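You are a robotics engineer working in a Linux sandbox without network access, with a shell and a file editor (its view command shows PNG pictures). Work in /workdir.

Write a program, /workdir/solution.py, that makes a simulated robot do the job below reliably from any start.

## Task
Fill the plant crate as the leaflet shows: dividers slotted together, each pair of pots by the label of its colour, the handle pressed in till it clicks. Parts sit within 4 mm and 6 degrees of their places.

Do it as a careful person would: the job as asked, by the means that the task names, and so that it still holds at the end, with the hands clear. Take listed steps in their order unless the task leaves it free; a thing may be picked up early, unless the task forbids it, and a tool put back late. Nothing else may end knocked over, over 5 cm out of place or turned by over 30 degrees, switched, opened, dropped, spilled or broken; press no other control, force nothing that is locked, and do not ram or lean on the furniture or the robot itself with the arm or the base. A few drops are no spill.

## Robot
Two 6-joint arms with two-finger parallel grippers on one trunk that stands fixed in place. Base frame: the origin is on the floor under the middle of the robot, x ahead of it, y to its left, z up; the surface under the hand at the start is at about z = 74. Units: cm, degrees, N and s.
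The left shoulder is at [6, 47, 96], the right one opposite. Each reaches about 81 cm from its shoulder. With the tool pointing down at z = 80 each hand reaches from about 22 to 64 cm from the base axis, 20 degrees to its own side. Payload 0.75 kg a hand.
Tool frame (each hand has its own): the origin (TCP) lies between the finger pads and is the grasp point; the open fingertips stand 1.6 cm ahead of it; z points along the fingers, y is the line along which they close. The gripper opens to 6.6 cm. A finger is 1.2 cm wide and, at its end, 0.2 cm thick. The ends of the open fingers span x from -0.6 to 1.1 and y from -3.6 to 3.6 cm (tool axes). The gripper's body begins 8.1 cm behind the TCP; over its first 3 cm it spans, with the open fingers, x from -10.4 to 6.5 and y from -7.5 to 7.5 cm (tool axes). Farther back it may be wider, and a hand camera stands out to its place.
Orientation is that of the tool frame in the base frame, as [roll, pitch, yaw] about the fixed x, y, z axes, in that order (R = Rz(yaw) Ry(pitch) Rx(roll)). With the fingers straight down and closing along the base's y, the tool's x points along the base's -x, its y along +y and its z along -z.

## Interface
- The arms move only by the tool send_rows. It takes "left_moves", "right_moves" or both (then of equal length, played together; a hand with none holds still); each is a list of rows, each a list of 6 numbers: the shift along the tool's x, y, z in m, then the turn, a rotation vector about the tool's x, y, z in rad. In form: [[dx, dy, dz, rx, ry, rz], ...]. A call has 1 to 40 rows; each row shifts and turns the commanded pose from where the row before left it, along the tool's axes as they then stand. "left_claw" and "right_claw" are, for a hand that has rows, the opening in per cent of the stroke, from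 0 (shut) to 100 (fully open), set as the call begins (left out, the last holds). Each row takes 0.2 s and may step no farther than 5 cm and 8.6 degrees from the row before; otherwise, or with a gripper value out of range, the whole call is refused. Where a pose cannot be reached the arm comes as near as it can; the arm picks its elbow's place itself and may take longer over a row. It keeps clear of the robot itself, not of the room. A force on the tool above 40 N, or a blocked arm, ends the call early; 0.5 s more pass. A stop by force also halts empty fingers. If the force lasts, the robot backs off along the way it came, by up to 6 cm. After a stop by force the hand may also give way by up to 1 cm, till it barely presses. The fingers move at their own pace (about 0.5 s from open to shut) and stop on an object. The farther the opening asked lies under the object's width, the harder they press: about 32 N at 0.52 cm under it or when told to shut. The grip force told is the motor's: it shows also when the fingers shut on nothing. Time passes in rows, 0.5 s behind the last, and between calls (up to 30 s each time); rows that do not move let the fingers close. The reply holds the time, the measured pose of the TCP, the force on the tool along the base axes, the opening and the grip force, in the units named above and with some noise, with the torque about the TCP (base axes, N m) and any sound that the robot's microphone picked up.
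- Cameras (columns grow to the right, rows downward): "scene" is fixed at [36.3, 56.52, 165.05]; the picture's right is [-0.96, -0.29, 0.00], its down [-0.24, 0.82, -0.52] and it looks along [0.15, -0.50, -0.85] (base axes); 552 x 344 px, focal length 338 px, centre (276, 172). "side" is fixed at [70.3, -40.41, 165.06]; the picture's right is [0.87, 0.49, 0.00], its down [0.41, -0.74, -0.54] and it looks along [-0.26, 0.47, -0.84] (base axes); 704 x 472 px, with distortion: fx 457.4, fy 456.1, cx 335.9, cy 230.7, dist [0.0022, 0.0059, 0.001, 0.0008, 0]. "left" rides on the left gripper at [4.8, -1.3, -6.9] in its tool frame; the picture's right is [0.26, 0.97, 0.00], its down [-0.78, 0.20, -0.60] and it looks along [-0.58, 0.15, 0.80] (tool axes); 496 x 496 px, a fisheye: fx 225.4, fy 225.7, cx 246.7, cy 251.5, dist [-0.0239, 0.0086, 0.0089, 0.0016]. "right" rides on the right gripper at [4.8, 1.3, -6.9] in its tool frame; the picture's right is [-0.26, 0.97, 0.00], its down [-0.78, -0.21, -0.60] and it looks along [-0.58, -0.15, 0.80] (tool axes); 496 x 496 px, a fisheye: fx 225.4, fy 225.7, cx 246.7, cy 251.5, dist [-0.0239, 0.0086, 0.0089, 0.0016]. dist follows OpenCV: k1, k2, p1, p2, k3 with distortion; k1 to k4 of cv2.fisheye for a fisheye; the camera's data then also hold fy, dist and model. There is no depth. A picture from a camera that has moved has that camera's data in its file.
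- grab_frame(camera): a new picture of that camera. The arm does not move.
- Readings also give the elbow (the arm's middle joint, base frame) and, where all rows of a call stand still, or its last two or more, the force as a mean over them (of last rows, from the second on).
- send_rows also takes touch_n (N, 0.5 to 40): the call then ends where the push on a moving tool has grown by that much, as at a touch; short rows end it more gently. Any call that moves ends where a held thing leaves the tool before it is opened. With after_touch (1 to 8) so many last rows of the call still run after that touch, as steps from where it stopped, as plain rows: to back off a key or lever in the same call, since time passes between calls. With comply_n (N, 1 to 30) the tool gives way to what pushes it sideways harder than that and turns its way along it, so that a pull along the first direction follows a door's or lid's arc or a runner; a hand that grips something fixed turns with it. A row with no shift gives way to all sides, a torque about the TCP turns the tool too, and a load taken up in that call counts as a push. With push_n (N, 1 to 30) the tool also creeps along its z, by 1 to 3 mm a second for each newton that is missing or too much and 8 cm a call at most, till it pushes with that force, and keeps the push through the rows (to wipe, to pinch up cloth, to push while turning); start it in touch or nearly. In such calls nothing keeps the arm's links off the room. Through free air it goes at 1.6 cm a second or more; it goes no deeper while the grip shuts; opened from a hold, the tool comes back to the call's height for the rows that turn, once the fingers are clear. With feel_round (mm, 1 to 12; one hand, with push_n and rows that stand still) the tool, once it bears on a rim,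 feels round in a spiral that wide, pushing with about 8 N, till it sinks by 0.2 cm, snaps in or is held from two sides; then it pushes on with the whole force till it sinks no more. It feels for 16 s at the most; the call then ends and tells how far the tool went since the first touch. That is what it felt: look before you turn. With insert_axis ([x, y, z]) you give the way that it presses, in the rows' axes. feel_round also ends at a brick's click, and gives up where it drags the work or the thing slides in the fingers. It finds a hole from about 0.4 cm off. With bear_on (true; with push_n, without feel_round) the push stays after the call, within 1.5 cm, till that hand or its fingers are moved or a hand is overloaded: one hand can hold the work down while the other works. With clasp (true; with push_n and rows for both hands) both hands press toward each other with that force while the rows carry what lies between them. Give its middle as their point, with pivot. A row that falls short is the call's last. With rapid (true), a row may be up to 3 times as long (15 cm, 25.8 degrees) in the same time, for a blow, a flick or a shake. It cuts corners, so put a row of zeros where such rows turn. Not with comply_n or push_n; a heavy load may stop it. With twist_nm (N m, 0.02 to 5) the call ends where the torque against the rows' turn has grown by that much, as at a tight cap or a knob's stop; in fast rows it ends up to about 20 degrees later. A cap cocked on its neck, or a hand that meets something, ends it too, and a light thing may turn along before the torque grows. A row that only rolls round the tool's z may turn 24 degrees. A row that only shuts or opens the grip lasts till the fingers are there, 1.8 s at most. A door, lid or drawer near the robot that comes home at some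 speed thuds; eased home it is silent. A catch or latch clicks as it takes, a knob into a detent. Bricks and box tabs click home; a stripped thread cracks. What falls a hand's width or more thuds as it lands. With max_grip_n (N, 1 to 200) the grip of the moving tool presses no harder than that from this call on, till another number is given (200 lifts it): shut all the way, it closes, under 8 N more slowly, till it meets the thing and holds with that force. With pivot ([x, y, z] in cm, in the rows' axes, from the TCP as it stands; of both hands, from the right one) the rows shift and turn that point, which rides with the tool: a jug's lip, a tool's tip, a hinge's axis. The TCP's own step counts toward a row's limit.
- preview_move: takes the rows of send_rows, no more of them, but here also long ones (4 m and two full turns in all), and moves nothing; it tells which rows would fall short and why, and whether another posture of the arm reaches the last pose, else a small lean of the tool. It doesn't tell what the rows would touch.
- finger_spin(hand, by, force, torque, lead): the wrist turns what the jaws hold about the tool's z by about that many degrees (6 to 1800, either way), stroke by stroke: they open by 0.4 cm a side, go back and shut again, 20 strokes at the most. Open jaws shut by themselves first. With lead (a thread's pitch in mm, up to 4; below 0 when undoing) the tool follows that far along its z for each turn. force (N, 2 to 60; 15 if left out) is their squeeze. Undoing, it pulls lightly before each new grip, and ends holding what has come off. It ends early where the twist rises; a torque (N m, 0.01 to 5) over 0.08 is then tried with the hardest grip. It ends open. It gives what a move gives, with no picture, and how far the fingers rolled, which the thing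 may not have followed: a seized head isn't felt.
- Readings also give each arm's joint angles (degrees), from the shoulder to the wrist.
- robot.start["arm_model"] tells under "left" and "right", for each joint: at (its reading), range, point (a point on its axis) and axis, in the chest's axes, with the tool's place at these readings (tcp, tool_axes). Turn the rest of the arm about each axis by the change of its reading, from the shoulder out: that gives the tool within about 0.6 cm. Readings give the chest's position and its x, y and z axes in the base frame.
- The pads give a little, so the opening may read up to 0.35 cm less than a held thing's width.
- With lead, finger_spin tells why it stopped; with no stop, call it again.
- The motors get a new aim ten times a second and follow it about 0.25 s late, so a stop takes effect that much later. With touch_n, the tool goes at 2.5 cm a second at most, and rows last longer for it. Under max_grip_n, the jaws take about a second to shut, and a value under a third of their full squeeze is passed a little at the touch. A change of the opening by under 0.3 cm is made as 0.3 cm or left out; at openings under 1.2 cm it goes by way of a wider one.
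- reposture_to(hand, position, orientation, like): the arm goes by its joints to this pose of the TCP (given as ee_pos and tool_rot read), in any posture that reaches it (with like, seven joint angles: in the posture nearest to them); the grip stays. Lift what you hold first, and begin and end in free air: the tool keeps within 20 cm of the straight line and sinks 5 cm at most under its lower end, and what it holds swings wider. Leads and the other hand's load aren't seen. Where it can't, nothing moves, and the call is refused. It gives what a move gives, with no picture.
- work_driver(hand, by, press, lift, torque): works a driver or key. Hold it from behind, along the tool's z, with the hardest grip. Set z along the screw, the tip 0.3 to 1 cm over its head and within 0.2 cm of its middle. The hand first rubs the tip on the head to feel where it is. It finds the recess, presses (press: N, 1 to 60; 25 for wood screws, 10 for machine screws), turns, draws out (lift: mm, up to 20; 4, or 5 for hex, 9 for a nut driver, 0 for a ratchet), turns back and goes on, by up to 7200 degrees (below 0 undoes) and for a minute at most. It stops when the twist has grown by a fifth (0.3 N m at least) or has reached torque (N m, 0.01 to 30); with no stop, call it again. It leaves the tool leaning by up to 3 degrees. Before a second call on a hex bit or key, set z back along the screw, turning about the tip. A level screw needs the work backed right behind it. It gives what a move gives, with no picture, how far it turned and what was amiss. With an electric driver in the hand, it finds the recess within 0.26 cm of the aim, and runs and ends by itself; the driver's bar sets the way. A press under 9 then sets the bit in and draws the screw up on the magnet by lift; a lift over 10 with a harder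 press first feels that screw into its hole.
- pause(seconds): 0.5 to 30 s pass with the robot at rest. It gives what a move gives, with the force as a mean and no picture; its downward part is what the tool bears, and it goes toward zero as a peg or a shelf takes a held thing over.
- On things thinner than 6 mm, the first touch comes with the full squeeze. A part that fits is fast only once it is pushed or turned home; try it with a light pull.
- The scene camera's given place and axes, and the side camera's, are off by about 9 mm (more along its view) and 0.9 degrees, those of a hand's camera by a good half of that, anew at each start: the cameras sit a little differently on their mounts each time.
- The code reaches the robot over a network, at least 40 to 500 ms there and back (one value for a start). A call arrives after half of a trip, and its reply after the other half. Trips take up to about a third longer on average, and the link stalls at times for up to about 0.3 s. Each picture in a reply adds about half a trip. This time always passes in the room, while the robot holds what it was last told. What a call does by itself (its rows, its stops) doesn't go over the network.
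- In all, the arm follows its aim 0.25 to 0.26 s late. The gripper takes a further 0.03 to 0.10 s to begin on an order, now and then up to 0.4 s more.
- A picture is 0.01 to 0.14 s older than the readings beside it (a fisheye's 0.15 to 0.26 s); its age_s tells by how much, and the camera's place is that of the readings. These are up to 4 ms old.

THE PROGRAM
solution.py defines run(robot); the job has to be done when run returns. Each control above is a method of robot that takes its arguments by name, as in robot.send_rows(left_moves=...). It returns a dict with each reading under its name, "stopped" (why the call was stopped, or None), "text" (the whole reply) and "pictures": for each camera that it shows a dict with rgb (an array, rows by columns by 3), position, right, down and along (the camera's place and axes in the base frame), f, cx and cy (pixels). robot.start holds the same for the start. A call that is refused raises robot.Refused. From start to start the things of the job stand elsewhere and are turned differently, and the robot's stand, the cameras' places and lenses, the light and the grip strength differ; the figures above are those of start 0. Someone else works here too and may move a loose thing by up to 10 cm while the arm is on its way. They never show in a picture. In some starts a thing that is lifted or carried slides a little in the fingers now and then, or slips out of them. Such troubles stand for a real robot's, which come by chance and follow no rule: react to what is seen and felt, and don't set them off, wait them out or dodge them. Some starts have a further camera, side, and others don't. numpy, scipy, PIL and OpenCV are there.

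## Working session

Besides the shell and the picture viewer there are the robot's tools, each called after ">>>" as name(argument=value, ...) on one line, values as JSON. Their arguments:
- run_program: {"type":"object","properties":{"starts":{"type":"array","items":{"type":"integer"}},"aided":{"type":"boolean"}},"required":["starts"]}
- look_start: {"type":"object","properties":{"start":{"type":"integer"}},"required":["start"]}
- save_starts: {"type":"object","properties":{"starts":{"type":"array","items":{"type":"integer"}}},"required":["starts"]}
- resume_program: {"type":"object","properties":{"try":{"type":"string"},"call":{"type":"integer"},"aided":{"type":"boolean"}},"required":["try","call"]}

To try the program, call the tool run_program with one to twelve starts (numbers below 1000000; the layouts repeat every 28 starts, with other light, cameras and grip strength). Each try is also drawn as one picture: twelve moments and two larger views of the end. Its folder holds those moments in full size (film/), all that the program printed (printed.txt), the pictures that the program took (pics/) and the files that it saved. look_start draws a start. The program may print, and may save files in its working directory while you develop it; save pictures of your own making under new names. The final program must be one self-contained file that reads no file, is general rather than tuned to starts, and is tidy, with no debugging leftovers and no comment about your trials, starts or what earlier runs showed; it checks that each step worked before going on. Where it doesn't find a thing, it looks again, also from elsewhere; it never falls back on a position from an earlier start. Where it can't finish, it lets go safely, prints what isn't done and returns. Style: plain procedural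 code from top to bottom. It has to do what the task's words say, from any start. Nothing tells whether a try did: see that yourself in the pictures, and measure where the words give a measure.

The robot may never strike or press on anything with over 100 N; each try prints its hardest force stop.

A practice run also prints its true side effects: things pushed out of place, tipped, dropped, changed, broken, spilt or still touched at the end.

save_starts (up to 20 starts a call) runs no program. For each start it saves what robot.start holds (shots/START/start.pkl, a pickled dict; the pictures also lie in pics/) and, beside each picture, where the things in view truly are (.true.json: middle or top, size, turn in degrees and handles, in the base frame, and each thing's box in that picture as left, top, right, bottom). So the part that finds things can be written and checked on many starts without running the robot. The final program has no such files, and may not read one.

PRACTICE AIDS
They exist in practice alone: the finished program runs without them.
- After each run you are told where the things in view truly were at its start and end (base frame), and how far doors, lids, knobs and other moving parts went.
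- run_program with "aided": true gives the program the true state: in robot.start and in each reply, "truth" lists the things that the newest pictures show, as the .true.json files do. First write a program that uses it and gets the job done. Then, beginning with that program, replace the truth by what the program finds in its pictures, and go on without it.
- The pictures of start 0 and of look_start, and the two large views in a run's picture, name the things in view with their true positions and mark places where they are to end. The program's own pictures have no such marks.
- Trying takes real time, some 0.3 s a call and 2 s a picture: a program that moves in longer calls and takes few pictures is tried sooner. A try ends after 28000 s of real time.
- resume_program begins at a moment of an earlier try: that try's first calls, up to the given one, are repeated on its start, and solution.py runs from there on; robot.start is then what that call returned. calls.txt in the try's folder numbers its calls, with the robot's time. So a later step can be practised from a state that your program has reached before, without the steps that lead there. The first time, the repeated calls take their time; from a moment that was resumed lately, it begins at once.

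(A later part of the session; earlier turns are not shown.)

```bash
cd /workdir; cat src/d_fit.py src/e_arm.py
```

```text
# ---------------------------------------------------------------- fitting shapes to pictures


def camera_pose(picture):
    axes = np.transpose([picture["right"], picture["down"], picture["along"]])
    return pose(picture["position"], Rotation.from_matrix(axes).as_matrix())


def project(picture, points):
    """Pixels of points given in the camera's axes."""
    x, y, z = np.moveaxis(points, -1, 0)
    if picture.get("model") == "fisheye":
        radius = np.hypot(x, y) + 1e-9
        angle = np.arctan2(radius, z)
        scale = angle * np.polyval(list(picture["dist"][::-1]) + [1], angle ** 2) / radius
    else:
        scale = 1 / np.maximum(z, 1e-3)
    return np.stack([picture["f"] * x * scale + picture["cx"],
                     picture.get("fy", picture["f"]) * y * scale + picture["cy"]], -1)


def in_view(picture, points):
    uv = project(picture, points)
    height, width = picture["rgb"].shape[:2]
    inside = (uv > 4).all(-1) & (uv[..., 0] < width - 5) & (uv[..., 1] < height - 5) & (points[..., 2] > 0)
    if picture.get("model") == "fisheye":
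        inside &= np.hypot(uv[..., 0] - width / 2, uv[..., 1] - height / 2) < width / 2 - 8
    return inside


def colours_at(picture, uv):
    if "smooth" not in picture:
        picture["smooth"] = cv2.GaussianBlur(picture["rgb"].astype(np.float32), (0, 0), 0.7)
    grid = uv.astype(np.float32).reshape(len(uv), -1, 2)
    colour = cv2.remap(picture["smooth"], grid, None, cv2.INTER_CUBIC, borderMode=cv2.BORDER_REPLICATE)
    return colour.reshape(*uv.shape[:-1], 3)


def hidden(eye, points, things, poses, skin=0.04):
    """Which points lie behind a solid, shrunk by the skin, as seen from the eye."""
    behind = np.zeros(len(points), bool)
    ways = unit(points - eye)
    for name, thing in things.items():
        to_middle = carry(poses[name], thing["middle"]) - eye
        near = np.flatnonzero(to_middle @ to_middle - (ways @ to_middle) ** 2 < (thing["size"] + 1) ** 2)
        if not len(near):
            continue
        back = inverse(poses[name])
        start = carry(back, eye)
        rays = carry(back, points[near]) - start
        for planes, _ in thing["solids"]:
            gap = -(planes[:, :3] @ start + planes[:, 3] + skin)
            if (gap > 0).all():
                continue
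            slope = rays @ planes[:, :3].T
            at = gap / np.where(np.abs(slope) < 1e-9, 1e-9, slope)
            enter = np.where(slope < 0, at, 0).max(1)
            leave = np.where(slope >= 0, at, 1).min(1)
            behind[near] |= enter < np.minimum(leave, 1)
    return behind


def scan(picture, camera, name, things, poses, reach):
    """Edge strength across each visible edge sample of a thing, up to reach pixels to both sides."""
    points, tangent, inward, kind, radius, flare = np.hsplit(placed(poses[name], things[name]["edges"]), (3, 6, 9, 10, 11))
    eye, back = poses[camera][:3, 3], inverse(poses[camera])
    ray = points - eye
    aside = np.cross(tangent, ray)
    away = (flare * (tangent * ray).sum(1)[:, None] - np.abs(radius)) / np.linalg.norm(aside, axis=1)[:, None]
    out = away * np.cross(unit(aside), tangent) + np.sign(radius) * np.sqrt(np.maximum(1 - away ** 2, 0)) * unit(aside)
    points, inward, tangent = points + np.abs(radius) * out, inward - np.abs(radius) * out, tangent + flare * out
    keep = in_view(picture, carry(back, points)) & (np.abs(away[:, 0]) < 0.9)
    keep &= (kind[:, 0] != WARM) | ((unit(inward) * unit(ray)).sum(1) < 0.15)
    keep &= np.linalg.norm(np.cross(tangent, unit(points - eye)), axis=1) > 0.2
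    keep[keep] = ~hidden(eye, points[keep], things, poses)
    if not keep.any():
        return None
    points, tangent, inward, kind = points[keep], tangent[keep], inward[keep], kind[keep].astype(int)
    uv = project(picture, carry(back, points))
    rate = np.stack([project(picture, carry(back, points + d)) - uv for d in np.eye(3) * 1e-3], -1) * 1e3
    along = unit(np.einsum("nij,nj->ni", rate, tangent))
    across = np.c_[-along[:, 1], along[:, 0]]
    rate = np.einsum("ni,nij->nj", across, rate)
    side = np.where((rate * inward).sum(1) < 0, -1, 1)[:, None]
    across, rate = across * side, rate * side
    offsets = np.arange(-2 * reach - 2, 2 * reach + 3) / 2
    lanes = uv[:, None] + offsets[:, None] * across[:, None]
    colour = sum(colours_at(picture, lanes + k * along[:, None]) for k in (-0.8, 0, 0.8)) / 3
    strength = edge_strength(kind, colour[:, 2:] - colour[:, :-2])
    level = (colour.mean((1, 2))[:, None] + 40) / 170
    return {"camera": camera, "name": name, "points": points, "rate": rate, "uv": uv, "across": across,
            "index": np.flatnonzero(keep), "strength": np.maximum(strength, 0) / level}


def nearest_edges(strength):
    """Offset in pixels and trust of the likeliest edge on each scan line."""
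    middle = strength.shape[1] // 2
    inner = strength[:, 1:-1]
    peak = (inner >= strength[:, :-2]) & (inner > strength[:, 2:]) & (inner > 3)
    far = (np.arange(1, strength.shape[1] - 1) - middle) / middle
    merit = peak * inner / (inner + 15) * np.exp(-1.5 * far ** 2)
    best = merit.argmax(1) + 1
    before, top, after = (strength[np.arange(len(best)), best + k] for k in (-1, 0, 1))
    shift = 0.5 * (before - after) / np.minimum(before - 2 * top + after, -1e-6)
    return (best + np.clip(shift, -1, 1) - middle) / 2, (merit.max(1) > 0) * top / (top + 10)


def edge_jacobian(lines, poses, free):
    J = np.zeros((len(lines["points"]), 6 * len(free)))
    for name, sign in ((lines["name"], 1), (lines["camera"], -1)):
        if name in free:
            k = 6 * free.index(name)
            J[:, k:k + 6] += sign * np.c_[lines["rate"], np.cross(lines["points"] - poses[name][:3, 3], lines["rate"])]
    return J


def tie(a, b, expected, shift, angle, at=(0, 0, 0)):
    """Belief that b stands at the expected pose in a: spreads in cm and degrees, about a point or axes fixed in b."""
    spread = np.r_[np.broadcast_to(shift, 3), np.radians(np.broadcast_to(angle, 3))]
    at = pose(at) if np.ndim(at) == 1 else at
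    return a, b, expected @ at, spread, at


def tie_equations(ties, poses, free):
    H, g = np.eye(6 * len(free)) * 1e-6, np.zeros(6 * len(free))
    for a, b, expected, spread, at in ties:
        A, B = poses[a] @ expected, poses[b] @ at
        to_own = np.kron(np.eye(2), A[:3, :3].T) / spread[:, None]
        J = np.zeros((6, 6 * len(free)))
        for name, sign in ((b, 1), (a, -1)):
            if name in free:
                k = 6 * free.index(name)
                lever = np.eye(6)
                lever[:3, 3:] = -skew(B[:3, 3] - poses[name][:3, 3])
                J[:, k:k + 6] += sign * to_own @ lever
        H += J.T @ J
        g -= J.T @ (to_own @ step_between(A, B))
    return H, g


def scan_all(views, things, poses, reach):
    found = [scan(picture, camera, name, things, poses, reach) for picture, camera, names in views for name in names]
    return [lines for lines in found if lines is not None]


def apply_step(poses, free, step):
    for k, name in enumerate(free):
        poses[name] = nudge(poses[name], step[6 * k:6 * k + 6])


def search(views, things, poses, free, ties, reach):
    """Coarse fit: draws poses from what the ties allow and narrows down on those that meet most edges."""
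    found = scan_all(views, things, poses, reach)
    if not found:
        return
    J = np.vstack([edge_jacobian(lines, poses, free) for lines in found])
    strength = np.vstack([lines["strength"] for lines in found])
    random = np.random.default_rng(0)
    pick = random.permutation(len(J))[:400]
    J, strength = J[pick], strength[pick] / (strength[pick] + 12)
    H, g = tie_equations(ties, poses, free)
    expected = np.linalg.solve(H, g)
    mean, cov = expected, np.linalg.inv(H)
    rows, last = np.arange(len(J)), strength.shape[1] - 1
    for blur in np.geomspace(max(1.0, reach / 6), 0.7, 7):
        merit = gaussian_filter1d(strength, 2 * blur, axis=1, mode="constant")
        merit[:, [0, -1]] = 0
        steps = random.multivariate_normal(mean, cov, 1500, check_valid="ignore")
        column = np.clip(np.rint(2 * steps @ J.T).astype(int) + last // 2, 0, last)
        score = merit[rows, column].mean(1)
        doubt = np.einsum("ni,ij,nj->n", steps - expected, H, steps - expected)
        best = steps[np.argsort(0.002 * doubt * score.max() - score)[:40]]
        mean, cov = best.mean(0), 1.5 * np.cov(best.T) + 0.02 * cov
    apply_step(poses, free, best[:10].mean(0))


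def refine(views, things, poses, free, ties, reaches=(4, 3, 2, 2)):
    """Fine fit of the free poses. Returns for each camera and thing: edges met, and edges in view."""
    tally = {}
    for reach in reaches:
        found = scan_all(views, things, poses, reach)
        if not found:
            break
        J = np.vstack([edge_jacobian(lines, poses, free) for lines in found])
        offset, trust = np.hstack([nearest_edges(lines["strength"]) for lines in found])
        H, g = tie_equations(ties, poses, free)
        step = np.zeros(len(g))
        for width in np.geomspace(reach / 2, 0.2 * reach + 0.1, 5):
            weight = trust / (1 + ((offset - J @ step) / width) ** 2) ** 2
            step = np.linalg.solve(H + J.T @ (weight[:, None] * J), g + J.T @ (weight * offset))
        apply_step(poses, free, step)
        met = (np.abs(offset - J @ step) < 0.9) & (trust > 0.3)
        for lines, part in zip(found, np.split(met, np.cumsum([len(lines["uv"]) for lines in found]))):
            tally[lines["camera"], lines["name"]] = (int(part.sum()), len(part))
    return tally

# ---------------------------------------------------------------- arms
# A hand has three poses: as commanded, as read from its motors, and as it truly is.
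# The command lies off the reading by the arm's sag, and on the move also by each joint's friction.
# The truth lies off the reading by a bias (joint offsets and a small rest), learnt from pictures.

JOINTS = [0, 1, 3, 4, 5, 6]
DOWN = np.diag([-1.0, 1.0, -1.0])
STROKE = 6.6
WRIST = 20.0
REACH = 59.2
FOLDED = 29.0
SHOULDER = 1
LEVERS = np.array([55.0, 55.0, 30.0, 15.0, 20.0, 7.0])
STIFFNESS = np.array([2e4, 2e4, 2e4, 7e3, 7e3, 2e3])
# For each joint: a fixed part, and a part for each cm of the level distance to the hand's weight.
SAG = np.radians([[0, 0.35, -0.4, 0, 0, 0], [0, -0.0326, 0, -0.055, -0.026, 0]])
FRICTION = np.radians([[0.19, 0.26, 0.47, 0.2, 0.27, 0.2], [0, 0.0188, 0, 0, 0, 0]])


class Trouble(Exception):
    """A step of the job that could not be done."""


def forward(hand, joints):
    """Tool pose at these joint angles (rad), and how each joint moves the tool."""
    T, axes, points = np.eye(4), [], []
    for axis, point, angle in zip(hand.axes, hand.points, joints - hand.zero):
        axes.append(T[:3, :3] @ axis)
        points.append(carry(T, point))
        R = cv2.Rodrigues(axis * angle)[0]
        T = T @ pose(point - R @ point, R)
    T = T @ hand.tool_at_zero
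    return T, np.c_[np.cross(axes, T[:3, 3] - points), axes].T


def joints_for(hand, T, joints):
    scale = np.repeat([1 / WRIST, 1], 3)
    for _ in range(30):
        now, J = forward(hand, joints)
        J = J * scale[:, None]
        step = np.linalg.solve(J.T @ J + 1e-4 * np.eye(6), J.T @ (scale * step_between(now, T)))
        joints = joints + step * min(1, 0.3 / (np.abs(step).max() + 1e-12))
        joints = np.clip(joints, *hand.limits.T)
        if np.abs(step).max() < 1e-5:
            break
    return joints


def stretch(hand, T):
    """Distance from shoulder to wrist for tool poses; a low wrist counts more, as the shoulder's range ends."""
    arm = T[..., :3, 3] - WRIST * T[..., :3, 2] - hand.points[SHOULDER]
    return np.linalg.norm(arm, axis=-1) + 0.25 * np.maximum(0, -arm[..., 2])


def reachable(hand, T, limit=REACH):
    """T, shifted toward the shoulder or away from it as far as need be."""
    T, inward = T.copy(), unit(hand.points[SHOULDER, :2] - T[:2, 3])
    for _ in range(80):
        T[:2, 3] += 0.5 * inward * (int(stretch(hand, T) > limit) - int(stretch(hand, T) < FOLDED))
    return T


def attainable(hand, T):
    """Whether the joints' ranges allow this pose of the tool."""
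    return np.abs(step_between(forward(hand, joints_for(hand, T, hand.zero))[0], T)).max() < 0.02


def command_for(hand, aim, joints, strain=0.0):
    """The command that keeps the tool at the aim, against this share (-1 to 1) of each joint's friction."""
    T, J = forward(hand, joints)
    levers = np.cross(J[3:].T, 10 * T[:3, 2])[:, 2] - J[2]
    fixed, loaded = SAG + strain * FRICTION
    return nudge(aim, step_between(T, forward(hand, joints + fixed + loaded * levers + hand.trim)[0]))


def pushing(hand, T, force, point=(0, 0, 0)):
    """Where to send the soft arm so that its tool, held up at T, pushes with this force at this point of its own."""
    now, J = forward(hand, hand.joints)
    torque = J.T @ np.r_[force, np.cross(T[:3, :3] @ point, force)]
    return nudge(T, step_between(now, forward(hand, hand.joints + torque / STIFFNESS)[0]))


def take_readings(hand, reply):
    hand.read = pose(reply[hand.name + "_ee_pos"], turn(*reply[hand.name + "_tool_rot"]))
    hand.joints = np.radians(reply[hand.name + "_joint angles"])[JOINTS]
    hand.gap = reply[hand.name + "_finger_gap"]


def make_hand(robot, name):
    model = robot.start["arm_model"][name]
    chest = np.array(robot.start["chest position"])
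    hand = SimpleNamespace(robot=robot, name=name, holds=None, lost=None, heard="")
    hand.axes = unit(np.array(model["axis"])[JOINTS])
    hand.points = np.array(model["point"])[JOINTS] + chest
    hand.zero = np.radians(model["at"])[JOINTS]
    hand.limits = np.radians(model["range"])[JOINTS]
    hand.tool_at_zero = pose(model["tcp"] + chest, Rotation.from_matrix(np.transpose(model["tool_axes"])).as_matrix())
    take_readings(hand, robot.start)
    hand.trim, hand.bias = np.zeros(6), np.zeros(12)
    hand.aim, hand.command = hand.read, command_for(hand, hand.read, hand.joints)
    hand.bias_doubt = np.diag(np.r_[np.radians([0.7, 0.7, 1.2, 2, 2.5, 4]), [0.2] * 3, np.radians([0.4] * 3)] ** 2)
    hand.mount = hand.given_mount = inverse(hand.read) @ camera_pose(robot.start["pictures"][name])
    return hand


def bias_map(hand, joints):
    return np.c_[forward(hand, joints)[1], np.eye(6)]


def true_pose(hand):
    return nudge(hand.read, bias_map(hand, hand.joints) @ hand.bias)


def reading_for(hand, T, joints):
    """What the motors read when the tool truly is at T."""
    read = T
    for _ in range(2):
        joints = joints_for(hand, read, joints)
        read = nudge(T, -bias_map(hand, joints) @ hand.bias)
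    return read


def learn_bias(hand, seen):
    """Takes in that a picture showed the tool at this pose."""
    H, doubt = bias_map(hand, hand.joints), hand.bias_doubt
    doubt[6:, 6:] += np.diag(np.r_[[0.1] * 3, np.radians([0.25] * 3)] ** 2)
    gain = doubt @ H.T @ np.linalg.inv(H @ doubt @ H.T + np.diag(np.r_[[0.005] * 3, [2e-4] * 3] ** 2))
    hand.bias = hand.bias + gain @ (step_between(hand.read, seen) - H @ hand.bias)
    hand.bias_doubt = doubt - gain @ H @ doubt


def send(hand, commands, gap=None, **options):
    """Leads the command through these poses, a row for each where the step allows it."""
    rows, at = [], hand.command
    for T in commands:
        step = step_between(at, T)
        count = int(max(1, np.ceil(np.linalg.norm(step[:3]) / 4.8), np.ceil(np.linalg.norm(step[3:]) / 0.14)))
        for _ in range(count):
            rows.append((np.r_[step[:3] @ at[:3, :3] / 100, step[3:] @ at[:3, :3]] / count).tolist())
            at = nudge(at, step / count)
    if gap is not None:
        options[hand.name + "_claw"] = float(np.clip(100 * gap / STROKE, 0, 100))
    for first in range(0, len(rows), 40):
        reply = hand.robot.send_rows(**{hand.name + "_moves": rows[first:first + 40]}, **options)
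        take_readings(hand, reply)
        hand.command = at
        hand.heard += str(reply.get("heard", ""))
        reply["short"] = reply["stopped"] or any("out of reach" in key for key in reply)
        if reply["short"]:
            hand.command = hand.aim = hand.read
            break
    if hand.holds and hand.gap < 0.5 * hand.held_gap:
        hand.lost, hand.holds = hand.holds, None
        raise Trouble(f"the {hand.lost} slipped out of the fingers")
    return reply


def paces(length, pace, easing):
    """The shares of a way that its rows end at; when easing, the last ones get shorter."""
    left = [0.0]
    while left[-1] < length or len(left) < 2:
        left.append(left[-1] + (min(pace, 0.3 + left[-1]) if easing else pace))
    return 1 - np.array(left[-2::-1]) / left[-1]


def stroke(hand, stops, pace=2.5, blocked=False, **options):
    """Moves the tool through true poses, pace cm a row, with each joint's friction added on the way.
    Unless the way may be blocked, what it then falls short by trims the sag."""
    aim, strain, commands = hand.aim, np.zeros(6), []
    joints = joints_for(hand, aim, hand.joints)
    for k, (T, speed) in enumerate(zip(stops, np.broadcast_to(pace, len(stops)))):
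        start, step = aim, step_between(aim, reading_for(hand, T, joints))
        length = max(np.linalg.norm(step[:3]), np.degrees(np.linalg.norm(step[3:])) * speed / min(7, 1 + 3 * speed))
        for part in paces(length, speed, k == len(stops) - 1):
            aim = nudge(start, step * part)
            before, joints = joints, joints_for(hand, aim, joints)
            strain = np.clip(strain + (joints - before) * LEVERS / 0.06, -1, 1)
            commands.append(command_for(hand, aim, joints, strain))
    hand.aim = aim
    reply = send(hand, commands + commands[-1:] * 2 + [command_for(hand, aim, joints)], **options)
    if reply["stopped"] and not blocked:
        raise Trouble(f"the {hand.name} hand has met something on its way")
    if not blocked and not reply["short"]:
        lag = np.linalg.lstsq(forward(hand, joints)[1], step_between(hand.read, aim), rcond=1e-3)[0]
        hand.trim = np.clip(hand.trim + 0.35 * np.clip(lag, -0.008, 0.008) * (np.abs(strain) == 1), -0.012, 0.012)
        hand.aim = hand.read
    return reply


def miss(hand, T):
    """How far the tool is from T, counting a turn by what it does 10 cm away."""
    step = step_between(true_pose(hand), T)
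    return max(np.linalg.norm(step[:3]), 10 * np.linalg.norm(step[3:]))


def move(hand, stops, within=1.0, pace=2.5, **options):
    """A stroke, and further ones until the tool is that near to the last stop."""
    reply = stroke(hand, stops, pace, **options)
    for _ in range(3):
        if reply["short"] or miss(hand, stops[-1]) < within:
            break
        reply = stroke(hand, stops[-1:], np.min(pace))
    return reply


def set_gap(hand, gap, **options):
    return send(hand, [hand.command] * 2, gap, **options)


def facing(yaw, lean=0.0):
    """Fingers down, the camera looking along yaw, the fingertips leaning that way too."""
    return turn(0, -lean, yaw) @ DOWN
```

```bash
cd /workdir; cat src/f_find.py src/g_look.py src/h_track.py
```

```text
# ---------------------------------------------------------------- finding things from afar

CELL = 0.5


def level_grid(half_x, half_y):
    x, y = np.meshgrid(np.arange(-half_x, half_x + 0.1, CELL), np.arange(-half_y, half_y + 0.1, CELL), indexing="ij")
    return np.stack([x, y, 0 * x], -1)


def top_view(picture, camera, points):
    """The picture's colours at a grid of points, and where it shows them."""
    points = carry(inverse(camera), points)
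    return colours_at(picture, project(picture, points)), in_view(picture, points)


def blueness(colour):
    return (colour[..., 2] - colour[..., 0]) / (colour.sum(-1) + 60)


def find_rectangle(views, grid, half_x, half_y, margin, yaws):
    """Pose of the rectangle that stands out most from its margin in these top views (values, where seen)."""
    spots = level_grid(*[np.ceil(np.hypot(half_x, half_y) + margin)] * 2)
    best = (-np.inf, None)
    for yaw in yaws:
        outside = (np.abs(spots @ turn(z=yaw))[..., :2] - (half_x, half_y)).max(-1)
        inner, outer = ((outside > low) & (outside <= low + margin) for low in (-margin, 0))
        score = 0
        for values, seen in views:
            means = []
            for band in (inner, outer):
                total, share = (cv2.filter2D(layer.astype(np.float32), -1, band / band.sum(),
                                             borderType=cv2.BORDER_CONSTANT) for layer in (values * seen, seen))
                means.append(total / (share + 1e-3))
            score = score + (means[0] - means[1]) * share
        at = np.unravel_index(np.argmax(score), score.shape)
        if score[at] > best[0]:
            best = (score[at], pose(grid[at], turn(z=yaw)))
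    return best[1]


def guess_board(pictures):
    grid = level_grid(45, 75) + (48, 0, BOARD_TOP)
    views = []
    for picture in pictures:
        colour, seen = top_view(picture, camera_pose(picture), grid)
        views.append((blueness(colour), seen & (colour.max(-1) > 60)))
    return find_rectangle(views, grid, 16, 43, 4, range(-30, 31, 3))


# ---------------------------------------------------------------- keeping track of things
# job.things holds the shapes and job.poses the poses of all that is known; a hand's pose is its camera's.
# job.seats holds the pose in the crate of each part that is already in it.


def shoot(job, hand):
    picture = job.robot.grab_frame(camera=hand.name)["pictures"][hand.name]
    hand.read = camera_pose(picture) @ inverse(hand.given_mount)
    return picture


def place_riders(job):
    """Brings the poses of what rides on a hand or in the crate up to date."""
    for hand in job.hands:
        job.poses[hand.name] = true_pose(hand) @ hand.mount
        job.things[hand.name] = gripper_shape(hand.gap, inverse(hand.mount))
        if hand.holds:
            job.poses[hand.holds] = true_pose(hand) @ hand.grip
    for name, seat in job.seats.items():
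        job.poses[name] = job.poses["crate"] @ seat


def stays(job, name, shift, angle, at=(0, 0, 0)):
    """Belief that a thing is about where it is thought to be."""
    return tie("board", name, inverse(job.poses["board"]) @ job.poses[name], shift, angle, at)


def standing(job, name, shift, angle):
    return stays(job, name, (shift, shift, 0.01), (0.03, 0.03, angle))


def camera_stays(job, hand, shift, angle):
    return stays(job, hand.name, shift, angle, inverse(hand.mount)[:3, 3])


def counts(tally, name):
    return np.sum([(0, 0)] + [count for (_, thing), count in tally.items() if thing == name], axis=0)


def share(tally, name):
    """Which share of a thing's edges in view was met; less where only a few were in view."""
    met, seen = counts(tally, name)
    return met / max(seen, 20)


def calibrate_camera(hand, shots):
    """Finds how the camera sits on the hand from the fingers' edges in these (picture, opening)."""
    things = {k: finger_edges(gap) for k, (_, gap) in enumerate(shots)}
    views = [(picture, "camera", [k]) for k, (picture, _) in enumerate(shots)]
    ties = [tie(0, "camera", hand.given_mount, 0.7, 0.35)]
    best = -1
    for reach in (20, 40, 60, 90):
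        poses = {**dict.fromkeys(things, np.eye(4)), "camera": hand.given_mount}
        for width in (reach, reach // 2, 10):
            search(views, things, poses, ["camera"], ties, width)
        met, seen = np.sum(list(refine(views, things, poses, ["camera"], ties).values()), axis=0)
        if met / seen > best:
            best, hand.mount = met / seen, poses["camera"]
        if best > 0.85:
            break
    return best


def lookout(job, hand, along, yaw=0.0):
    """Tool pose from which a hand's camera overlooks the board's whole depth."""
    return reachable(hand, job.poses["board"] @ pose((-8, along, 21), facing(yaw, 20)), REACH - 1)


def aimed_at(views, names):
    return [(picture, camera, names) for picture, camera, _ in views]


def locate_camera(job, hand, view, shift, angle):
    """Wide search for a camera's pose among known things, from further starting poses while few edges are met."""
    things, poses, camera = job.things, job.poses, hand.name
    belief, first = camera_stays(job, hand, shift, angle), poses[camera]
    random, best = np.random.default_rng(0), (0, first)
    for attempt in range(15):
        poses[camera] = nudge(first, random.normal(size=6) * belief[3] * 0.7 * (attempt > 0))
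        for reach, part in ((60, 0.8), (25, 0.35), (10, 0.12)):
            search([view], things, poses, [camera], [camera_stays(job, hand, part * shift, part * angle)], reach)
        tally = refine([view], things, poses, [camera], [belief], (6, 4, 3, 2))
        met, seen = np.sum([(0, 0), *tally.values()], axis=0)
        best = max(best, (met / max(seen, 100), poses[camera]), key=lambda fit: fit[0])
        if best[0] > 0.62:
            break
    trace("locate", camera, attempt, round(best[0], 2))
    poses[camera] = best[1]
    return best[0]


def settle_base(job):
    """Sets the board, with all that is known on it, where both arms' readings agree best with their pictures."""
    poses = job.poses
    ties = [tie("base", "board", poses["board"], (3, 3, 0.2), (0.2, 0.2, 4))]
    ties += [tie("base", hand.name, hand.read @ hand.mount, 0.4, 2.5, inverse(hand.mount)[:3, 3]) for hand in job.hands]
    poses["base"] = np.eye(4)
    for _ in range(3):
        apply_step(poses, ["base"], np.linalg.solve(*tie_equations(ties, poses, ["base"])))
    back = inverse(poses.pop("base"))
    for name in poses:
        poses[name] = back @ poses[name]
    for hand in job.hands:
        learn_bias(hand, poses[hand.name] @ inverse(hand.mount))


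def find_crate(job, views):
    """Looks for the crate all over the board."""
    board = job.poses["board"]
    grid = level_grid(16, 43) + (0, 0, RIM / 2)
    tops = [top_view(picture, inverse(board) @ job.poses[camera], grid) for picture, camera, _ in views]
    tops = [(-blueness(colour), seen & (colour.max(-1) > 80)) for colour, seen in tops]
    job.poses["crate"] = board @ pose((0, 0, -RIM / 2)) @ find_rectangle(tops, grid, 7.5, 10.8, 2.5, range(-40, 41, 5))
    job.things["crate"] = crate_shape()
    views = aimed_at(views, ["crate"])
    for reach, shift, angle in ((30, 1.5, 5), (10, 0.4, 1.5)):
        search(views, job.things, job.poses, ["crate"], [standing(job, "crate", shift, angle)], reach)
    return share(refine(views, job.things, job.poses, ["crate"], [standing(job, "crate", 1, 3)], (6, 4, 3, 2)), "crate")


def balanced(job, picture, camera, points):
    """Colours at these points, rid of the picture's cast by way of the board's blue, and where they are in view."""
    colour, seen = top_view(picture, job.poses[camera], carry(job.poses["board"], level_grid(16, 43)[::4, ::4]))
    blue = colour[seen & (blueness(colour) >= np.median(blueness(colour)[seen]))]
    colour, seen = top_view(picture, job.poses[camera], points)
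    return colour * BOARD_BLUE / np.median(blue, axis=0), seen


def covered(eye, points, things, poses):
    """Which of these points have one of the things in front of them or right behind."""
    beyond = points + 8 * unit(points - eye)
    return hidden(eye, beyond.reshape(-1, 3), things, poses, -0.5).reshape(points.shape[:-1])


def lying(place, yaw):
    """Pose of a pot on its side on a level surface, its middle over this place, its plant toward yaw."""
    return pose(place, turn(z=yaw)) @ pose((0, 0, 2.03), turn(y=79.5)) @ pose((0, 0, -2.2))


def fit_pot(job, views, start, reach, shift):
    name = "pot"
    things, poses = {**job.things, name: pot_shape()}, {**job.poses, name: start}
    views = aimed_at(views, [name])
    level = pose(rotation=start[:3, :3].T @ poses["board"][:3, :3])
    upright = start[2, 2] > 0.9
    for width, spread in ((reach, shift), (6, 0.3)):
        belief = [tie("board", name, inverse(poses["board"]) @ poses[name], (spread, spread, 0.03),
                      (0.1, 0.1, 0.1 if upright else 12 * spread), pose((0, 0, 2.2)) @ level)]
        search(views, things, poses, [name], belief, width)
    return share(refine(views, things, poses, [name], belief, (3, 2)), name), poses[name]


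def tints(colour):
    """How far a balanced colour is that of a purple, green or yellow plant, or of clay: each from 0 to 1."""
    red, green, blue = np.moveaxis((colour + 5) / (colour + 5).sum(-1, keepdims=True), -1, 0)
    lead = [np.minimum(red, blue - 0.02) - green, green - np.maximum(red, blue) - 0.02,
            np.minimum(green - blue - 0.1, np.minimum(green - red + 0.12, red - green + 0.01)),
            np.minimum(red - green - 0.1, green - blue)]
    return np.clip(np.stack(lead, -1) / 0.03, 0, 1)


def tint_of(job, views, points, blind):
    """Votes for each of the three colours at these points, which the blind things may hide."""
    votes = np.zeros(3)
    for picture, camera, _ in views:
        colour, seen = balanced(job, picture, camera, points)
        seen[seen] = ~hidden(job.poses[camera][:3, 3], points[seen], *blind)
        votes += tints(colour)[seen][:, :3].sum(0)
    return votes


def find_pots(job, views, count):
    """Up to so many pots that aren't known yet: their poses, and the votes for their plants' colours."""
    board = job.poses["board"]
    spots = level_grid(26, 53)[::2, ::2]
    grid = carry(board, spots + (0, 0, 3.3))
    eyes, signs, sights = [job.poses[camera][:3, 3] for _, camera, _ in views], [], []
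    for eye, (picture, camera, _) in zip(eyes, views):
        colour, seen = balanced(job, picture, camera, grid)
        sights.append(seen & ~covered(eye, grid, job.things, job.poses))
        signs.append(tints(colour).max(-1) * sights[-1])
    found = []
    for _ in range(count + 8):
        merit = cv2.GaussianBlur(np.sum(signs, 0) / np.maximum(np.sum(sights, 0), 1), (0, 0), 1.4)
        at = np.unravel_index(np.argmax(merit), merit.shape)
        if len(found) == count or merit[at] < 0.15:
            break
        place = spots[at]
        floors = [z for z, possible in ((0, (np.abs(place[:2]) < (18, 45)).all()),
                                        (-BOARD_THICKNESS, (np.abs(place[:2]) > (15, 42)).any())) if possible]
        fits = [fit_pot(job, views, board @ pose(place + (0, 0, z)), 24, 1.3) for z in floors]
        if max(met for met, _ in fits) < 0.65:
            fits += [fit_pot(job, views, board @ lying(place + (0, 0, z), yaw), 20, 1.0)
                     for z in floors for yaw in range(0, 360, 45)]
        met, T = max(fits, key=lambda fit: fit[0])
        middle = carry(T, (0, 0, 2.2))
        trace("  pot?", place[:2], round(merit[at], 2), round(met, 2), carry(inverse(board), middle), round(T[2, 2], 2))
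        others = [other for other, _ in found] + [job.poses[name] for name in job.pots]
        is_pot = met > 0.58 and all(np.linalg.norm(carry(other, (0, 0, 2.2)) - middle) > 3.5 for other in others)
        clay = {"pot": shape([], pot_shape()["solids"][:1])}
        plant = np.vstack([level_grid(1.5, 1.5) * 0.8 + (0, 0, z) for z in (5, 5.8)])
        votes = tint_of(job, views, carry(T, plant), ({**job.things, **clay}, {**job.poses, "pot": T}))
        if is_pot and votes.max() > 10:
            found.append((T, votes))
        for eye, sign in zip(eyes, signs):
            sign[np.linalg.norm(spots - place, axis=-1) < 2] = 0
            sign[is_pot & covered(eye, grid, {"pot": pot_shape()}, {"pot": T})] = 0
    return found


def note_grip(hand, grip):
    """Keeps a held part's pose in the tool, rid of what the flat pads rule out; only the round handle can roll."""
    rolls = hand.holds == "handle"
    off = step_between(np.eye(4), inverse(hand.grasp) @ inverse(grip)) * (1, 0, 1, rolls, 1, rolls)
    hand.grip = inverse(hand.grasp @ nudge(np.eye(4), off))


def gripped(job, hand, shift, angle):
    """Belief that a held part lies flat between the fingers, where it may have slid and swung."""
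    axes, roll = inverse(hand.grip), 0.4
    if hand.holds == "handle":
        across = unit(axes[:3, 1] * (1, 0, 1))
        axes, roll = pose(axes[:3, 3], np.c_[(0, 1, 0), across, np.cross((0, 1, 0), across)]), angle
    return tie(hand.name, hand.holds, inverse(hand.mount) @ hand.grip, (shift, 0.04, shift), (roll, angle, 0.4), axes)


def find_again(job, views, belief):
    """Searches these views for the thing of a belief. Returns the share of its edges that is then met."""
    name = belief[1]
    views, reach = aimed_at(views, [name]), int(np.clip(50 * belief[3][:3].max(), 8, 60))
    search(views, job.things, job.poses, [name], [belief], reach)
    return share(refine(views, job.things, job.poses, [name], [belief], (4, 2)), name)


def find_held(job, hand):
    """Finds a held part, searching wider if it has slid. Returns the belief about it."""
    name, tool = hand.holds, job.poses[hand.name] @ inverse(hand.mount)
    best = (0, tool @ hand.grip)
    for slides in ((1,), (3, 1), (8, 2.5)):
        job.poses[name] = tool @ hand.grip
        for slide in slides:
            met = find_again(job, job.views, gripped(job, hand, 0.15 * slide, 1.5 * slide))
        best = max(best, (met - 0.02 * slides[0], job.poses[name]), key=lambda fit: fit[0])
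        if best[0] > 0.5:
            break
        trace("   held?", slides, round(met, 2))
    job.poses[name] = best[1]
    return gripped(job, hand, 0.2, 2)


def find_scene(job, hands):
    """Fits the cameras and the crate to the last pictures; a crate that has been moved is looked for afresh.
    Returns the beliefs about them."""
    things, poses, views = job.things, job.poses, job.views
    cameras, expected = [hand.name for hand in hands], dict(poses)
    ties = [camera_stays(job, hand, 0.3, 0.9) for hand in hands] + [standing(job, "crate", 0.4, 1.5)]
    for view, belief in zip(views, ties):
        search([view], things, poses, [view[1]], [belief], 18)
    search(aimed_at(views, ["crate"]), things, poses, ["crate"], ties[-1:], 20)
    met, seen = counts(refine(views, things, poses, cameras + ["crate"], ties, (5, 3)), "crate")
    if seen > 50 and met < 0.4 * seen:
        fitted = dict(poses)
        poses.update(expected)
        refine(aimed_at(views, ["board"]), things, poses, cameras, ties[:-1], (12, 8, 5, 3))
        if find_crate(job, views) < 0.55:
            poses.update(fitted)
        trace("   CRATE?", met, seen, step_between(expected["crate"], poses["crate"]) * DEG)
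        ties[-1] = standing(job, "crate", 0.4, 1.5)
    for name, seat in job.seats.items():
        poses[name] = poses["crate"] @ seat
    return ties


def look(job, hands, loose=()):
    """Takes a picture with each of these hands, and fits to them their poses, the crate, what the hands hold
    and the loose things, each given as a belief. Returns the share of each thing's edges that was met."""
    things, poses = job.things, job.poses
    job.views = views = [(shoot(job, hand), hand.name, ["board", "crate"]) for hand in hands]
    place_riders(job)
    ties = find_scene(job, hands) + list(loose)
    for belief in loose:
        find_again(job, views, belief)
    ties += [find_held(job, hand) for hand in hands if hand.holds]
    free = [belief[1] for belief in ties]
    tally = refine(aimed_at(views, ["board"] + free[len(hands):]), things, poses, free, ties, (4, 3, 2, 2))
    met = {name: share(tally, name) for name in things}
    for hand in hands:
        tool = poses[hand.name] @ inverse(hand.mount)
        if hand.holds and met[hand.holds] > 0.35:
            trace_slide(hand, inverse(tool) @ poses[hand.holds])
            note_grip(hand, inverse(tool) @ poses[hand.holds])
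        found, seen = np.sum([tally.get((hand.name, name), (0, 0)) for name in ("board", "crate")], axis=0)
        if found > max(15, 0.4 * seen):
            learn_bias(hand, tool)
    for name in set(free) & set(job.seats):
        if met[name] > 0.35:
            job.seats[name] = inverse(poses["crate"]) @ poses[name]
    place_riders(job)
    trace_look(job, tally)
    return met


def rack_parts():
    """The parts in the rack: shape, and pose on the board."""
    parts = {"long divider": (divider_shape(10, (-3.3, 3.3), False), pose((5, RACK_Y, 0.3))),
             "handle": (handle_shape(), pose((13, RACK_Y, 0.45), turn(y=-2)))}
    for name, x in (("first short divider", -3), ("second short divider", 1)):
        parts[name] = (divider_shape(6.7, (0,), True), pose((x, RACK_Y, 0.3)))
    for k in range(3):
        parts[f"label {k + 1}"] = (label_shape(), pose((-11, RACK_Y + 7.5 * (k - 1), 0.3)))
    return parts


def racked(job, name):
    return stays(job, name, (0.05, 0.25, 0.02), (0.3, 1.0, 0.3))


def get_ready(job, hand, along, yaw):
    """Brings a hand over the board and finds how its camera sits on it. Returns a picture."""
    shots = [(job.robot.start["pictures"][hand.name], hand.gap)]
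    stroke(hand, [lookout(job, hand, along, yaw)], TRAVEL, gap=2.0)
    for _ in range(3):
        shots.append((shoot(job, hand), hand.gap))
        set_gap(hand, STROKE)
        shots.append((shoot(job, hand), hand.gap))
        met = calibrate_camera(hand, shots)
        trace(hand.name, "cal", round(met, 2))
        if met > 0.6:
            return shots[-1][0]
        shots = []
        stroke(hand, [raised(true_pose(hand), 3)], gap=4.0)
    raise Trouble(f"the {hand.name} camera doesn't make out its fingers")


def survey(job):
    """Gets to know the arms and cameras, the board with its rack, and the crate."""
    job.things["board"], job.poses["board"] = board_shape(), guess_board(job.robot.start["pictures"].values())
    for name, (form, place) in rack_parts().items():
        job.things[name], job.poses[name] = form, job.poses["board"] @ place
    left, right = job.hands
    pictures = [get_ready(job, left, 18, -10), get_ready(job, right, -12, 15)]
    place_riders(job)
    job.views = [(pictures[0], "left", ["board", "long divider"]), (pictures[1], "right", ["board", "crate"])]
    locate_camera(job, left, job.views[0], 2, 3.5)
    trace("crate", round(find_crate(job, job.views[:1]), 2))
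    locate_camera(job, right, job.views[1], 2.5, 4)
    settle_base(job)


def forget(job, name):
    for record in (job.things, job.poses, job.seats, job.pots):
        record.pop(name, None)


def note_pots(job):
    """Adds the pots that the last pictures show and that aren't known yet."""
    for T, votes in find_pots(job, job.views, 6 - len(job.pots)):
        name = next(f"pot {k}" for k in range(1, 7) if f"pot {k}" not in job.pots)
        job.things[name], job.poses[name], job.pots[name] = pot_shape(), T, votes
        trace(name, carry(inverse(job.poses["board"]), T[:3, 3]), round(T[2, 2], 2), votes.round())


def gather_pots(job):
    """Looks over the board from one place after another till all six pots are known."""
    left, right = job.hands
    note_pots(job)
    for hand, along, yaw in ((right, -30, 0), (right, -36, -35), (right, -20, 45), (left, 16, -45), (right, -12, -20),
                             (left, 30, 0), (right, -40, 30)):
        if len(job.pots) == 6:
            break
        make_way(job, hand)
        travel(job, hand, [lookout(job, hand, along, yaw)], gap=STROKE)
        look(job, [hand])
        note_pots(job)
    if len(job.pots) < 6:
        raise Trouble("not all six pots are to be seen")
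```

```bash
cd /workdir; cat src/i_handle.py src/k_run.py dev/harness.py
```

```text
# ---------------------------------------------------------------- handling
# A grasp is the tool's pose in a part's axes.

TRAVEL = 4.0
CRUISE = 11.5
SOFT_GRIP = 10
HARD_GRIP = 200
LEANS = np.arange(-20, 46)


def fingertips_at(place, rotation):
    return pose(place, rotation) @ pose((-0.28, 0, -TIP))


def aloft(job, hand, T, height):
    """T, raised till the fingertips and what they hold are that high over the board."""
    points = carry(hand.grip, job.things[hand.holds]["corners"]) if hand.holds else [(0, 0, TIP)]
    T = raised(T, max(0, job.poses["board"][2, 3] + height - carry(T, points)[:, 2].min()))
    return reachable(hand, T, REACH + 0.5)


def travel(job, hand, stops, height=CRUISE, **options):
    """Up, across and down to these stops."""
    way = [aloft(job, hand, T, height) for T in (true_pose(hand), stops[0])]
    return stroke(hand, way + stops, [2.5, TRAVEL] + [2.0] * len(stops), **options)


def make_way(job, hand, crate=None):
    """Takes the other hand to where it is out of this one's way and has the crate in view."""
    left, right = job.hands
    if hand is right:
        other, T = left, lookout(job, left, 24, -45)
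    else:
        crate = job.poses["crate"] if crate is None else crate
        other, T = right, reachable(right, crate @ pose((-9, -19, 14), facing(50, 25)))
    if miss(other, T) > 3:
        travel(job, other, [T], gap=STROKE)


@lru_cache
def leaning(grasp_at):
    return np.array([grasp_at(lean) for lean in LEANS])


def best_lean(hand, grasp_at, places, wish=0):
    """The lean nearest to the wish at which a kind of grasp is within reach at all of the part's places."""
    need = np.array([stretch(hand, T @ leaning(grasp_at)) for T in places])
    beyond = np.maximum(need - REACH, FOLDED - need).max(0).clip(0)
    return LEANS[np.argmin(100 * beyond + np.abs(LEANS - wish))]


def clearance(job, points, but):
    """About how far these points stay from the board and from all known things but those named."""
    least = points[:, 2].min() - job.poses["board"][2, 3] + BOARD_THICKNESS / 2
    for name in set(job.things) - {"left", "right", *but}:
        local = carry(inverse(job.poses[name]), points)
        least = min([least] + [(local @ planes[:, :3].T + planes[:, 3]).max(1).min()
                               for planes, _ in job.things[name]["solids"]])
    return least


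def holding_at(job, hand, place, offset=(0, 0, 0), force=(0, 0, 0), tilt=None, pivot=np.zeros(3)):
    """Where to send the tool to hold its part so far off a place in the crate, tilted about a point of the part
    and pushing with a force there; all in that place's axes."""
    place = job.poses["crate"] @ place
    T = place @ pose(pivot + offset, tilt) @ pose(-pivot) @ inverse(hand.grip)
    return pushing(hand, T, place[:3, :3] @ force, carry(hand.grip, pivot))


def feet_of(job, hand, place, feet):
    """How far the held part's feet are from where they would be at a place in the crate, in that place's axes."""
    return carry(inverse(job.poses["crate"] @ place) @ true_pose(hand) @ hand.grip, feet) - feet


def take(job, hand, name, grasp, belief, gap, width, force, height=CRUISE, tip=np.eye(4)):
    """Finds a part near its known place and shuts the fingers on it."""
    make_way(job, hand)
    hover = reachable(hand, backed(job.poses[name] @ tip @ grasp, 4.5), REACH + 0.5)
    travel(job, hand, [hover], height, gap=gap)
    job.seats.pop(name, None)
    for _ in range(2):
        if look(job, [hand], [belief(job, name)])[name] < 0.4:
            hand.lost = name
            raise Trouble(f"the {name} is not where it was")
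        T = job.poses[name] @ tip @ grasp
        if np.linalg.norm(carry(inverse(T), true_pose(hand)[:3, 3])[:2]) < 1.2:
            break
        move(hand, [reachable(hand, backed(T, 4.5), REACH + 0.5)], 0.5, 1.5)
    move(hand, [backed(T, 2.5), T], 0.3, 1.0)
    trace("   grasp miss", step_between(T, true_pose(hand)) * MM)
    if miss(hand, T) < 0.8:
        set_gap(hand, 0, max_grip_n=force)
        trace("   gap", hand.gap)
    if abs(hand.gap - width) > 0.13 + 0.05 * width:
        let_go(job, hand, gap)
        raise Trouble(f"the fingers missed the {name}")
    hand.holds, hand.held_gap, hand.grasp = name, hand.gap, grasp
    note_grip(hand, inverse(true_pose(hand)) @ job.poses[name])
    look(job, [hand])


def pull_up(hand, height):
    """Draws the held part straight up out of its slots in short strokes, and rocks it where it binds."""
    hand.aim, start, risen, stuck = hand.read, true_pose(hand) @ hand.grip, 0.0, 0
    while risen < height - 0.6:
        aim = min(height, risen + 1.7)
        stroke(hand, [raised(start, aim) @ inverse(hand.grip)], 0.7, True)
        if (true_pose(hand) @ hand.grip)[2, 3] < start[2, 3] + aim - 0.8 + 0.2 * (aim < risen + 1):
            stuck += 1
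            here, hand.aim = true_pose(hand) @ hand.grip, hand.read
            trace("   BINDS", step_between(start, here) * MM)
            if stuck > 4:
                stroke(hand, [true_pose(hand)], 0.7, True)
                raise Trouble(f"the {hand.holds} is stuck")
            here = raised(start, here[2, 3] - start[2, 3])
            rocked = [here @ pose(rotation=turn(x * stuck, y * stuck)) for x, y in ((1, 0), (0, 2), (-1, 0), (0, -2), (0, 0))]
            stroke(hand, [pushing(hand, T @ inverse(hand.grip), (0, 0, 1 + stuck), hand.grip[:3, 3]) for T in rocked], 0.4, True)
        risen = (true_pose(hand) @ hand.grip)[2, 3] - start[2, 3]


def let_go(job, hand, gap, back=4.5):
    """Opens the fingers and draws them back."""
    place_riders(job)
    hand.holds, hand.aim = None, hand.read
    set_gap(hand, gap)
    T = true_pose(hand)
    stroke(hand, [backed(T, 1.5), reachable(hand, backed(T, back), REACH + 0.5)], [0.8, 2.0])


def seated(job, name, shift, angle):
    return tie("crate", name, job.seats[name], shift, angle)


def leave_in(job, hand, gap, eyes, shift, angle):
    """Lets go of a part in the crate and finds how it stands there."""
    name = hand.holds
    job.seats[name] = inverse(job.poses["crate"]) @ true_pose(hand) @ hand.grip
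    if name in job.pots:
        job.seats[name] = pose((*job.seats[name][:2, 3], FLOOR), turn(z=heading(job.seats[name])))
    let_go(job, hand, gap)
    if look(job, eyes, [seated(job, name, shift, angle)])[name] < 0.35:
        hand.lost = name
        raise Trouble(f"the {name} is not to be seen in the crate")


def off_seat(job, name, seat, points):
    """How far these points of a part in the crate are from their places, in the axes of its seat."""
    return carry(inverse(seat) @ job.seats[name], points) - points


def free_spots(job, hand, near, but, room):
    """Places on the board, clear of the rack, with so much room and within the hand's reach; the nearest first."""
    spots = carry(job.poses["board"], level_grid(12, 25.5)[::3, ::3].reshape(-1, 3) - (0, 13, 0))
    far = np.linalg.norm(spots - hand.points[SHOULDER], axis=1)
    spots = sorted(spots[(far > 42) & (far < 68)], key=lambda spot: np.linalg.norm(spot - near))
    return (spot for spot in spots if from_crate(job.poses["crate"], spot) > room
            and all(np.linalg.norm(spot - job.poses[name][:3, 3]) > room + 3.5 for name in set(job.pots) - set(but)))


def set_down(job, hand, place, gap):
    """Sets the held part down on the board."""
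    travel(job, hand, [raised(place, 1.5) @ inverse(hand.grip)], 7.0 if hand.holds in job.pots else CRUISE)
    look(job, [hand])
    stroke(hand, [raised(place, -0.25) @ inverse(hand.grip)], 0.5, True)
    name = hand.holds
    let_go(job, hand, gap)
    job.poses[name] = place


# ---------------------------------------------------------------- the job


def take_stock(job):
    survey(job)
    look(job, job.hands, [racked(job, name) for name in rack_parts()])
    job.labels = label_colours(job)


def put_aside(job, hand):
    """Sets the held pot down on the nearest free spot."""
    name = hand.holds
    spot = next(free_spots(job, hand, true_pose(hand)[:3, 3], [name], 5))
    set_down(job, hand, turned_to(hand, pose(spot, job.poses["board"][:3, :3])), STROKE)
    hand.lost = name


def recover(job):
    """After a step has failed: frees a hand of its pot, and finds again what a hand has lost."""
    for hand in job.hands:
        if hand.holds in job.pots:
            put_aside(job, hand)
        name, hand.lost = hand.lost, None
        if name in job.pots:
            forget(job, name)
            gather_pots(job)


def persist(job, step, *details):
    """Does a step, and does it again where it fails."""
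    for tries_left in range(4, -1, -1):
        try:
            recover(job)
            return step(job, *details)
        except Trouble as trouble:
            trace("TROUBLE", job.robot.n, trouble)
            checkpoint(job)
            if not tries_left:
                raise


def withdraw(job):
    """Sets down whatever the hands still hold, and lifts them clear."""
    for hand in job.hands:
        if hand.holds:
            let_go(job, hand, STROKE)
        stroke(hand, [aloft(job, hand, raised(true_pose(hand), 3), 16)])


def run(robot):
    job = new_job(robot)
    do_steps(job, 0)


def do_steps(job, first):
    steps = [("finding the kit", take_stock), ("finding the pots", gather_pots),
             ("bringing the crate within reach", shift_crate),
             ("first short divider", fit_divider, "first short divider", short_seat(-3.3), short_grasp, 6.7, 0.2),
             ("second short divider", fit_divider, "second short divider", short_seat(3.3), short_grasp, 6.7, 0.2),
             ("long divider", fit_divider, "long divider", pose((0, 0, FLOOR)), long_grasp, 10, -0.2, -5)]
    steps += [(f"{colour} pot", plant_pot, index) for index, (colour, _) in enumerate(CELLS)]
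    steps += [("centring the pots", check_pots)]
    steps += [(f"{colour} label", fit_label, colour) for colour in reversed(ROWS)]
    steps += [("handle", fit_handle), ("pressing the handle home", press_handle)]
    for done, (what, *step) in enumerate(steps):
        if done < first:
            continue
        try:
            persist(job, *step)
            trace("STEP", done, what, end=" ")
            checkpoint(job)
        except (Trouble, job.robot.Refused) as trouble:
            report(f"Stopped, as {trouble}. Not done: {', '.join(step[0] for step in steps[done:])}.")
            break
    withdraw(job)

# ---- development harness
import pickle,time,os
np.set_printoptions(suppress=True,linewidth=220,precision=2)
DEG=np.array([1,1,1,57.3,57.3,57.3]); MM=np.array([10,10,10,57.3,57.3,57.3])
_print=print
def print(*a,**k):
    with open('log.txt','a') as f: _print(*a,**k,file=f)
class Counted:
    def __init__(s,robot,n=0): s.robot,s.n,s.start,s.Refused,s.last=robot,n,robot.start,robot.Refused,robot.start
    def __getattr__(s,k):
        f=getattr(s.robot,k)
        def g(**a):
            r=f(**a); s.n+=1; s.last=r if 'time' in r else s.last
            if r.get('truth'): s.truth=r['truth']
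            if r.get('stopped'): print('  STOP',s.n,r['stopped'])
            for key in r:
                if not key.startswith(('left_','right_','chest')) and 'allow a turn' not in key and key not in ('time','text','stopped','pictures','truth','taken'): print('  KEY',s.n,key,str(r[key])[:150])
            return r
        return g
def draw(pic,cam,things,poses,names=None,s=2):
    im=cv2.resize(pic['rgb'][:,:,::-1],None,fx=s,fy=s,interpolation=cv2.INTER_CUBIC)
    for n in names or things:
        if not len(things[n]['edges']): continue
        l=scan(pic,cam,n,things,poses,2)
        if l is None: continue
        o,t=nearest_edges(l['strength'])
        for (u,v),oo,tt in zip(l['uv'],o,t):
            cv2.circle(im,(int((u+.5)*s*16-8),int((v+.5)*s*16-8)),int(7*s),(0,255,0) if abs(oo)<.9 and tt>.3 else (0,0,255),-1,cv2.LINE_AA,4)
    return im
def frozen(job):
    hands=[SimpleNamespace(**{k:v for k,v in vars(h).items() if k!='robot'}) for h in job.hands]
    d={k:v for k,v in vars(job).items() if k not in('robot','hands','views')}
    d['views']=[({k:v for k,v in p.items() if k!='smooth'},c,n) for p,c,n in job.views]
    return dict(d,hands=hands,n=job.robot.n)
VERB=1
def trace_look(job,tally):
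    if VERB: print(f'  look {job.robot.n}',' '.join(f'{c[0]}:{n.split()[0][:5]} {a}/{b}' for (c,n),(a,b) in tally.items()))
    pickle.dump(frozen(job),open(f'look_{job.robot.n:03d}.pkl','wb'))
def checkpoint(job):
    pickle.dump(frozen(job),open(f'look_{job.robot.n:03d}.pkl','wb')); print('checkpoint',job.robot.n)
def thaw(robot,path):
    d=pickle.load(open(path,'rb')); robot=Counted(robot,d.pop('n')); job=SimpleNamespace(**d,robot=robot)
    for h in job.hands: h.robot=robot; vars(h).setdefault('heard',''); vars(h).setdefault('lost',None)
    job.things.update({n:f for n,(f,_) in rack_parts().items()}); job.things.update(board=board_shape(),crate=crate_shape()); job.things.update({n:pot_shape() for n in job.pots if n in job.things})
    return job
def true_of(job,word): return [(t['centre'],t['yaw'],t['tilt']) for t in getattr(job.robot,'truth',[]) if word in t['name']]
def new_job(robot):
    robot=Counted(robot)
    return SimpleNamespace(robot=robot,hands=[make_hand(robot,n) for n in('left','right')],things={},poses={},seats={},pots={},views=[])
def report(t): _print(t); print(t)
def trace(*a,**k): print(*a,**k)
def trace_slide(hand,grip):
    d=step_between(hand.grip,grip)*MM; tcp=(inverse(grip)[:3,3]-inverse(hand.grip)[:3,3])*10
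    if np.abs(tcp).max()>2.5 or np.abs(d[3:]).max()>2.5: print('   SLIDE',hand.holds,tcp,d[3:])
```

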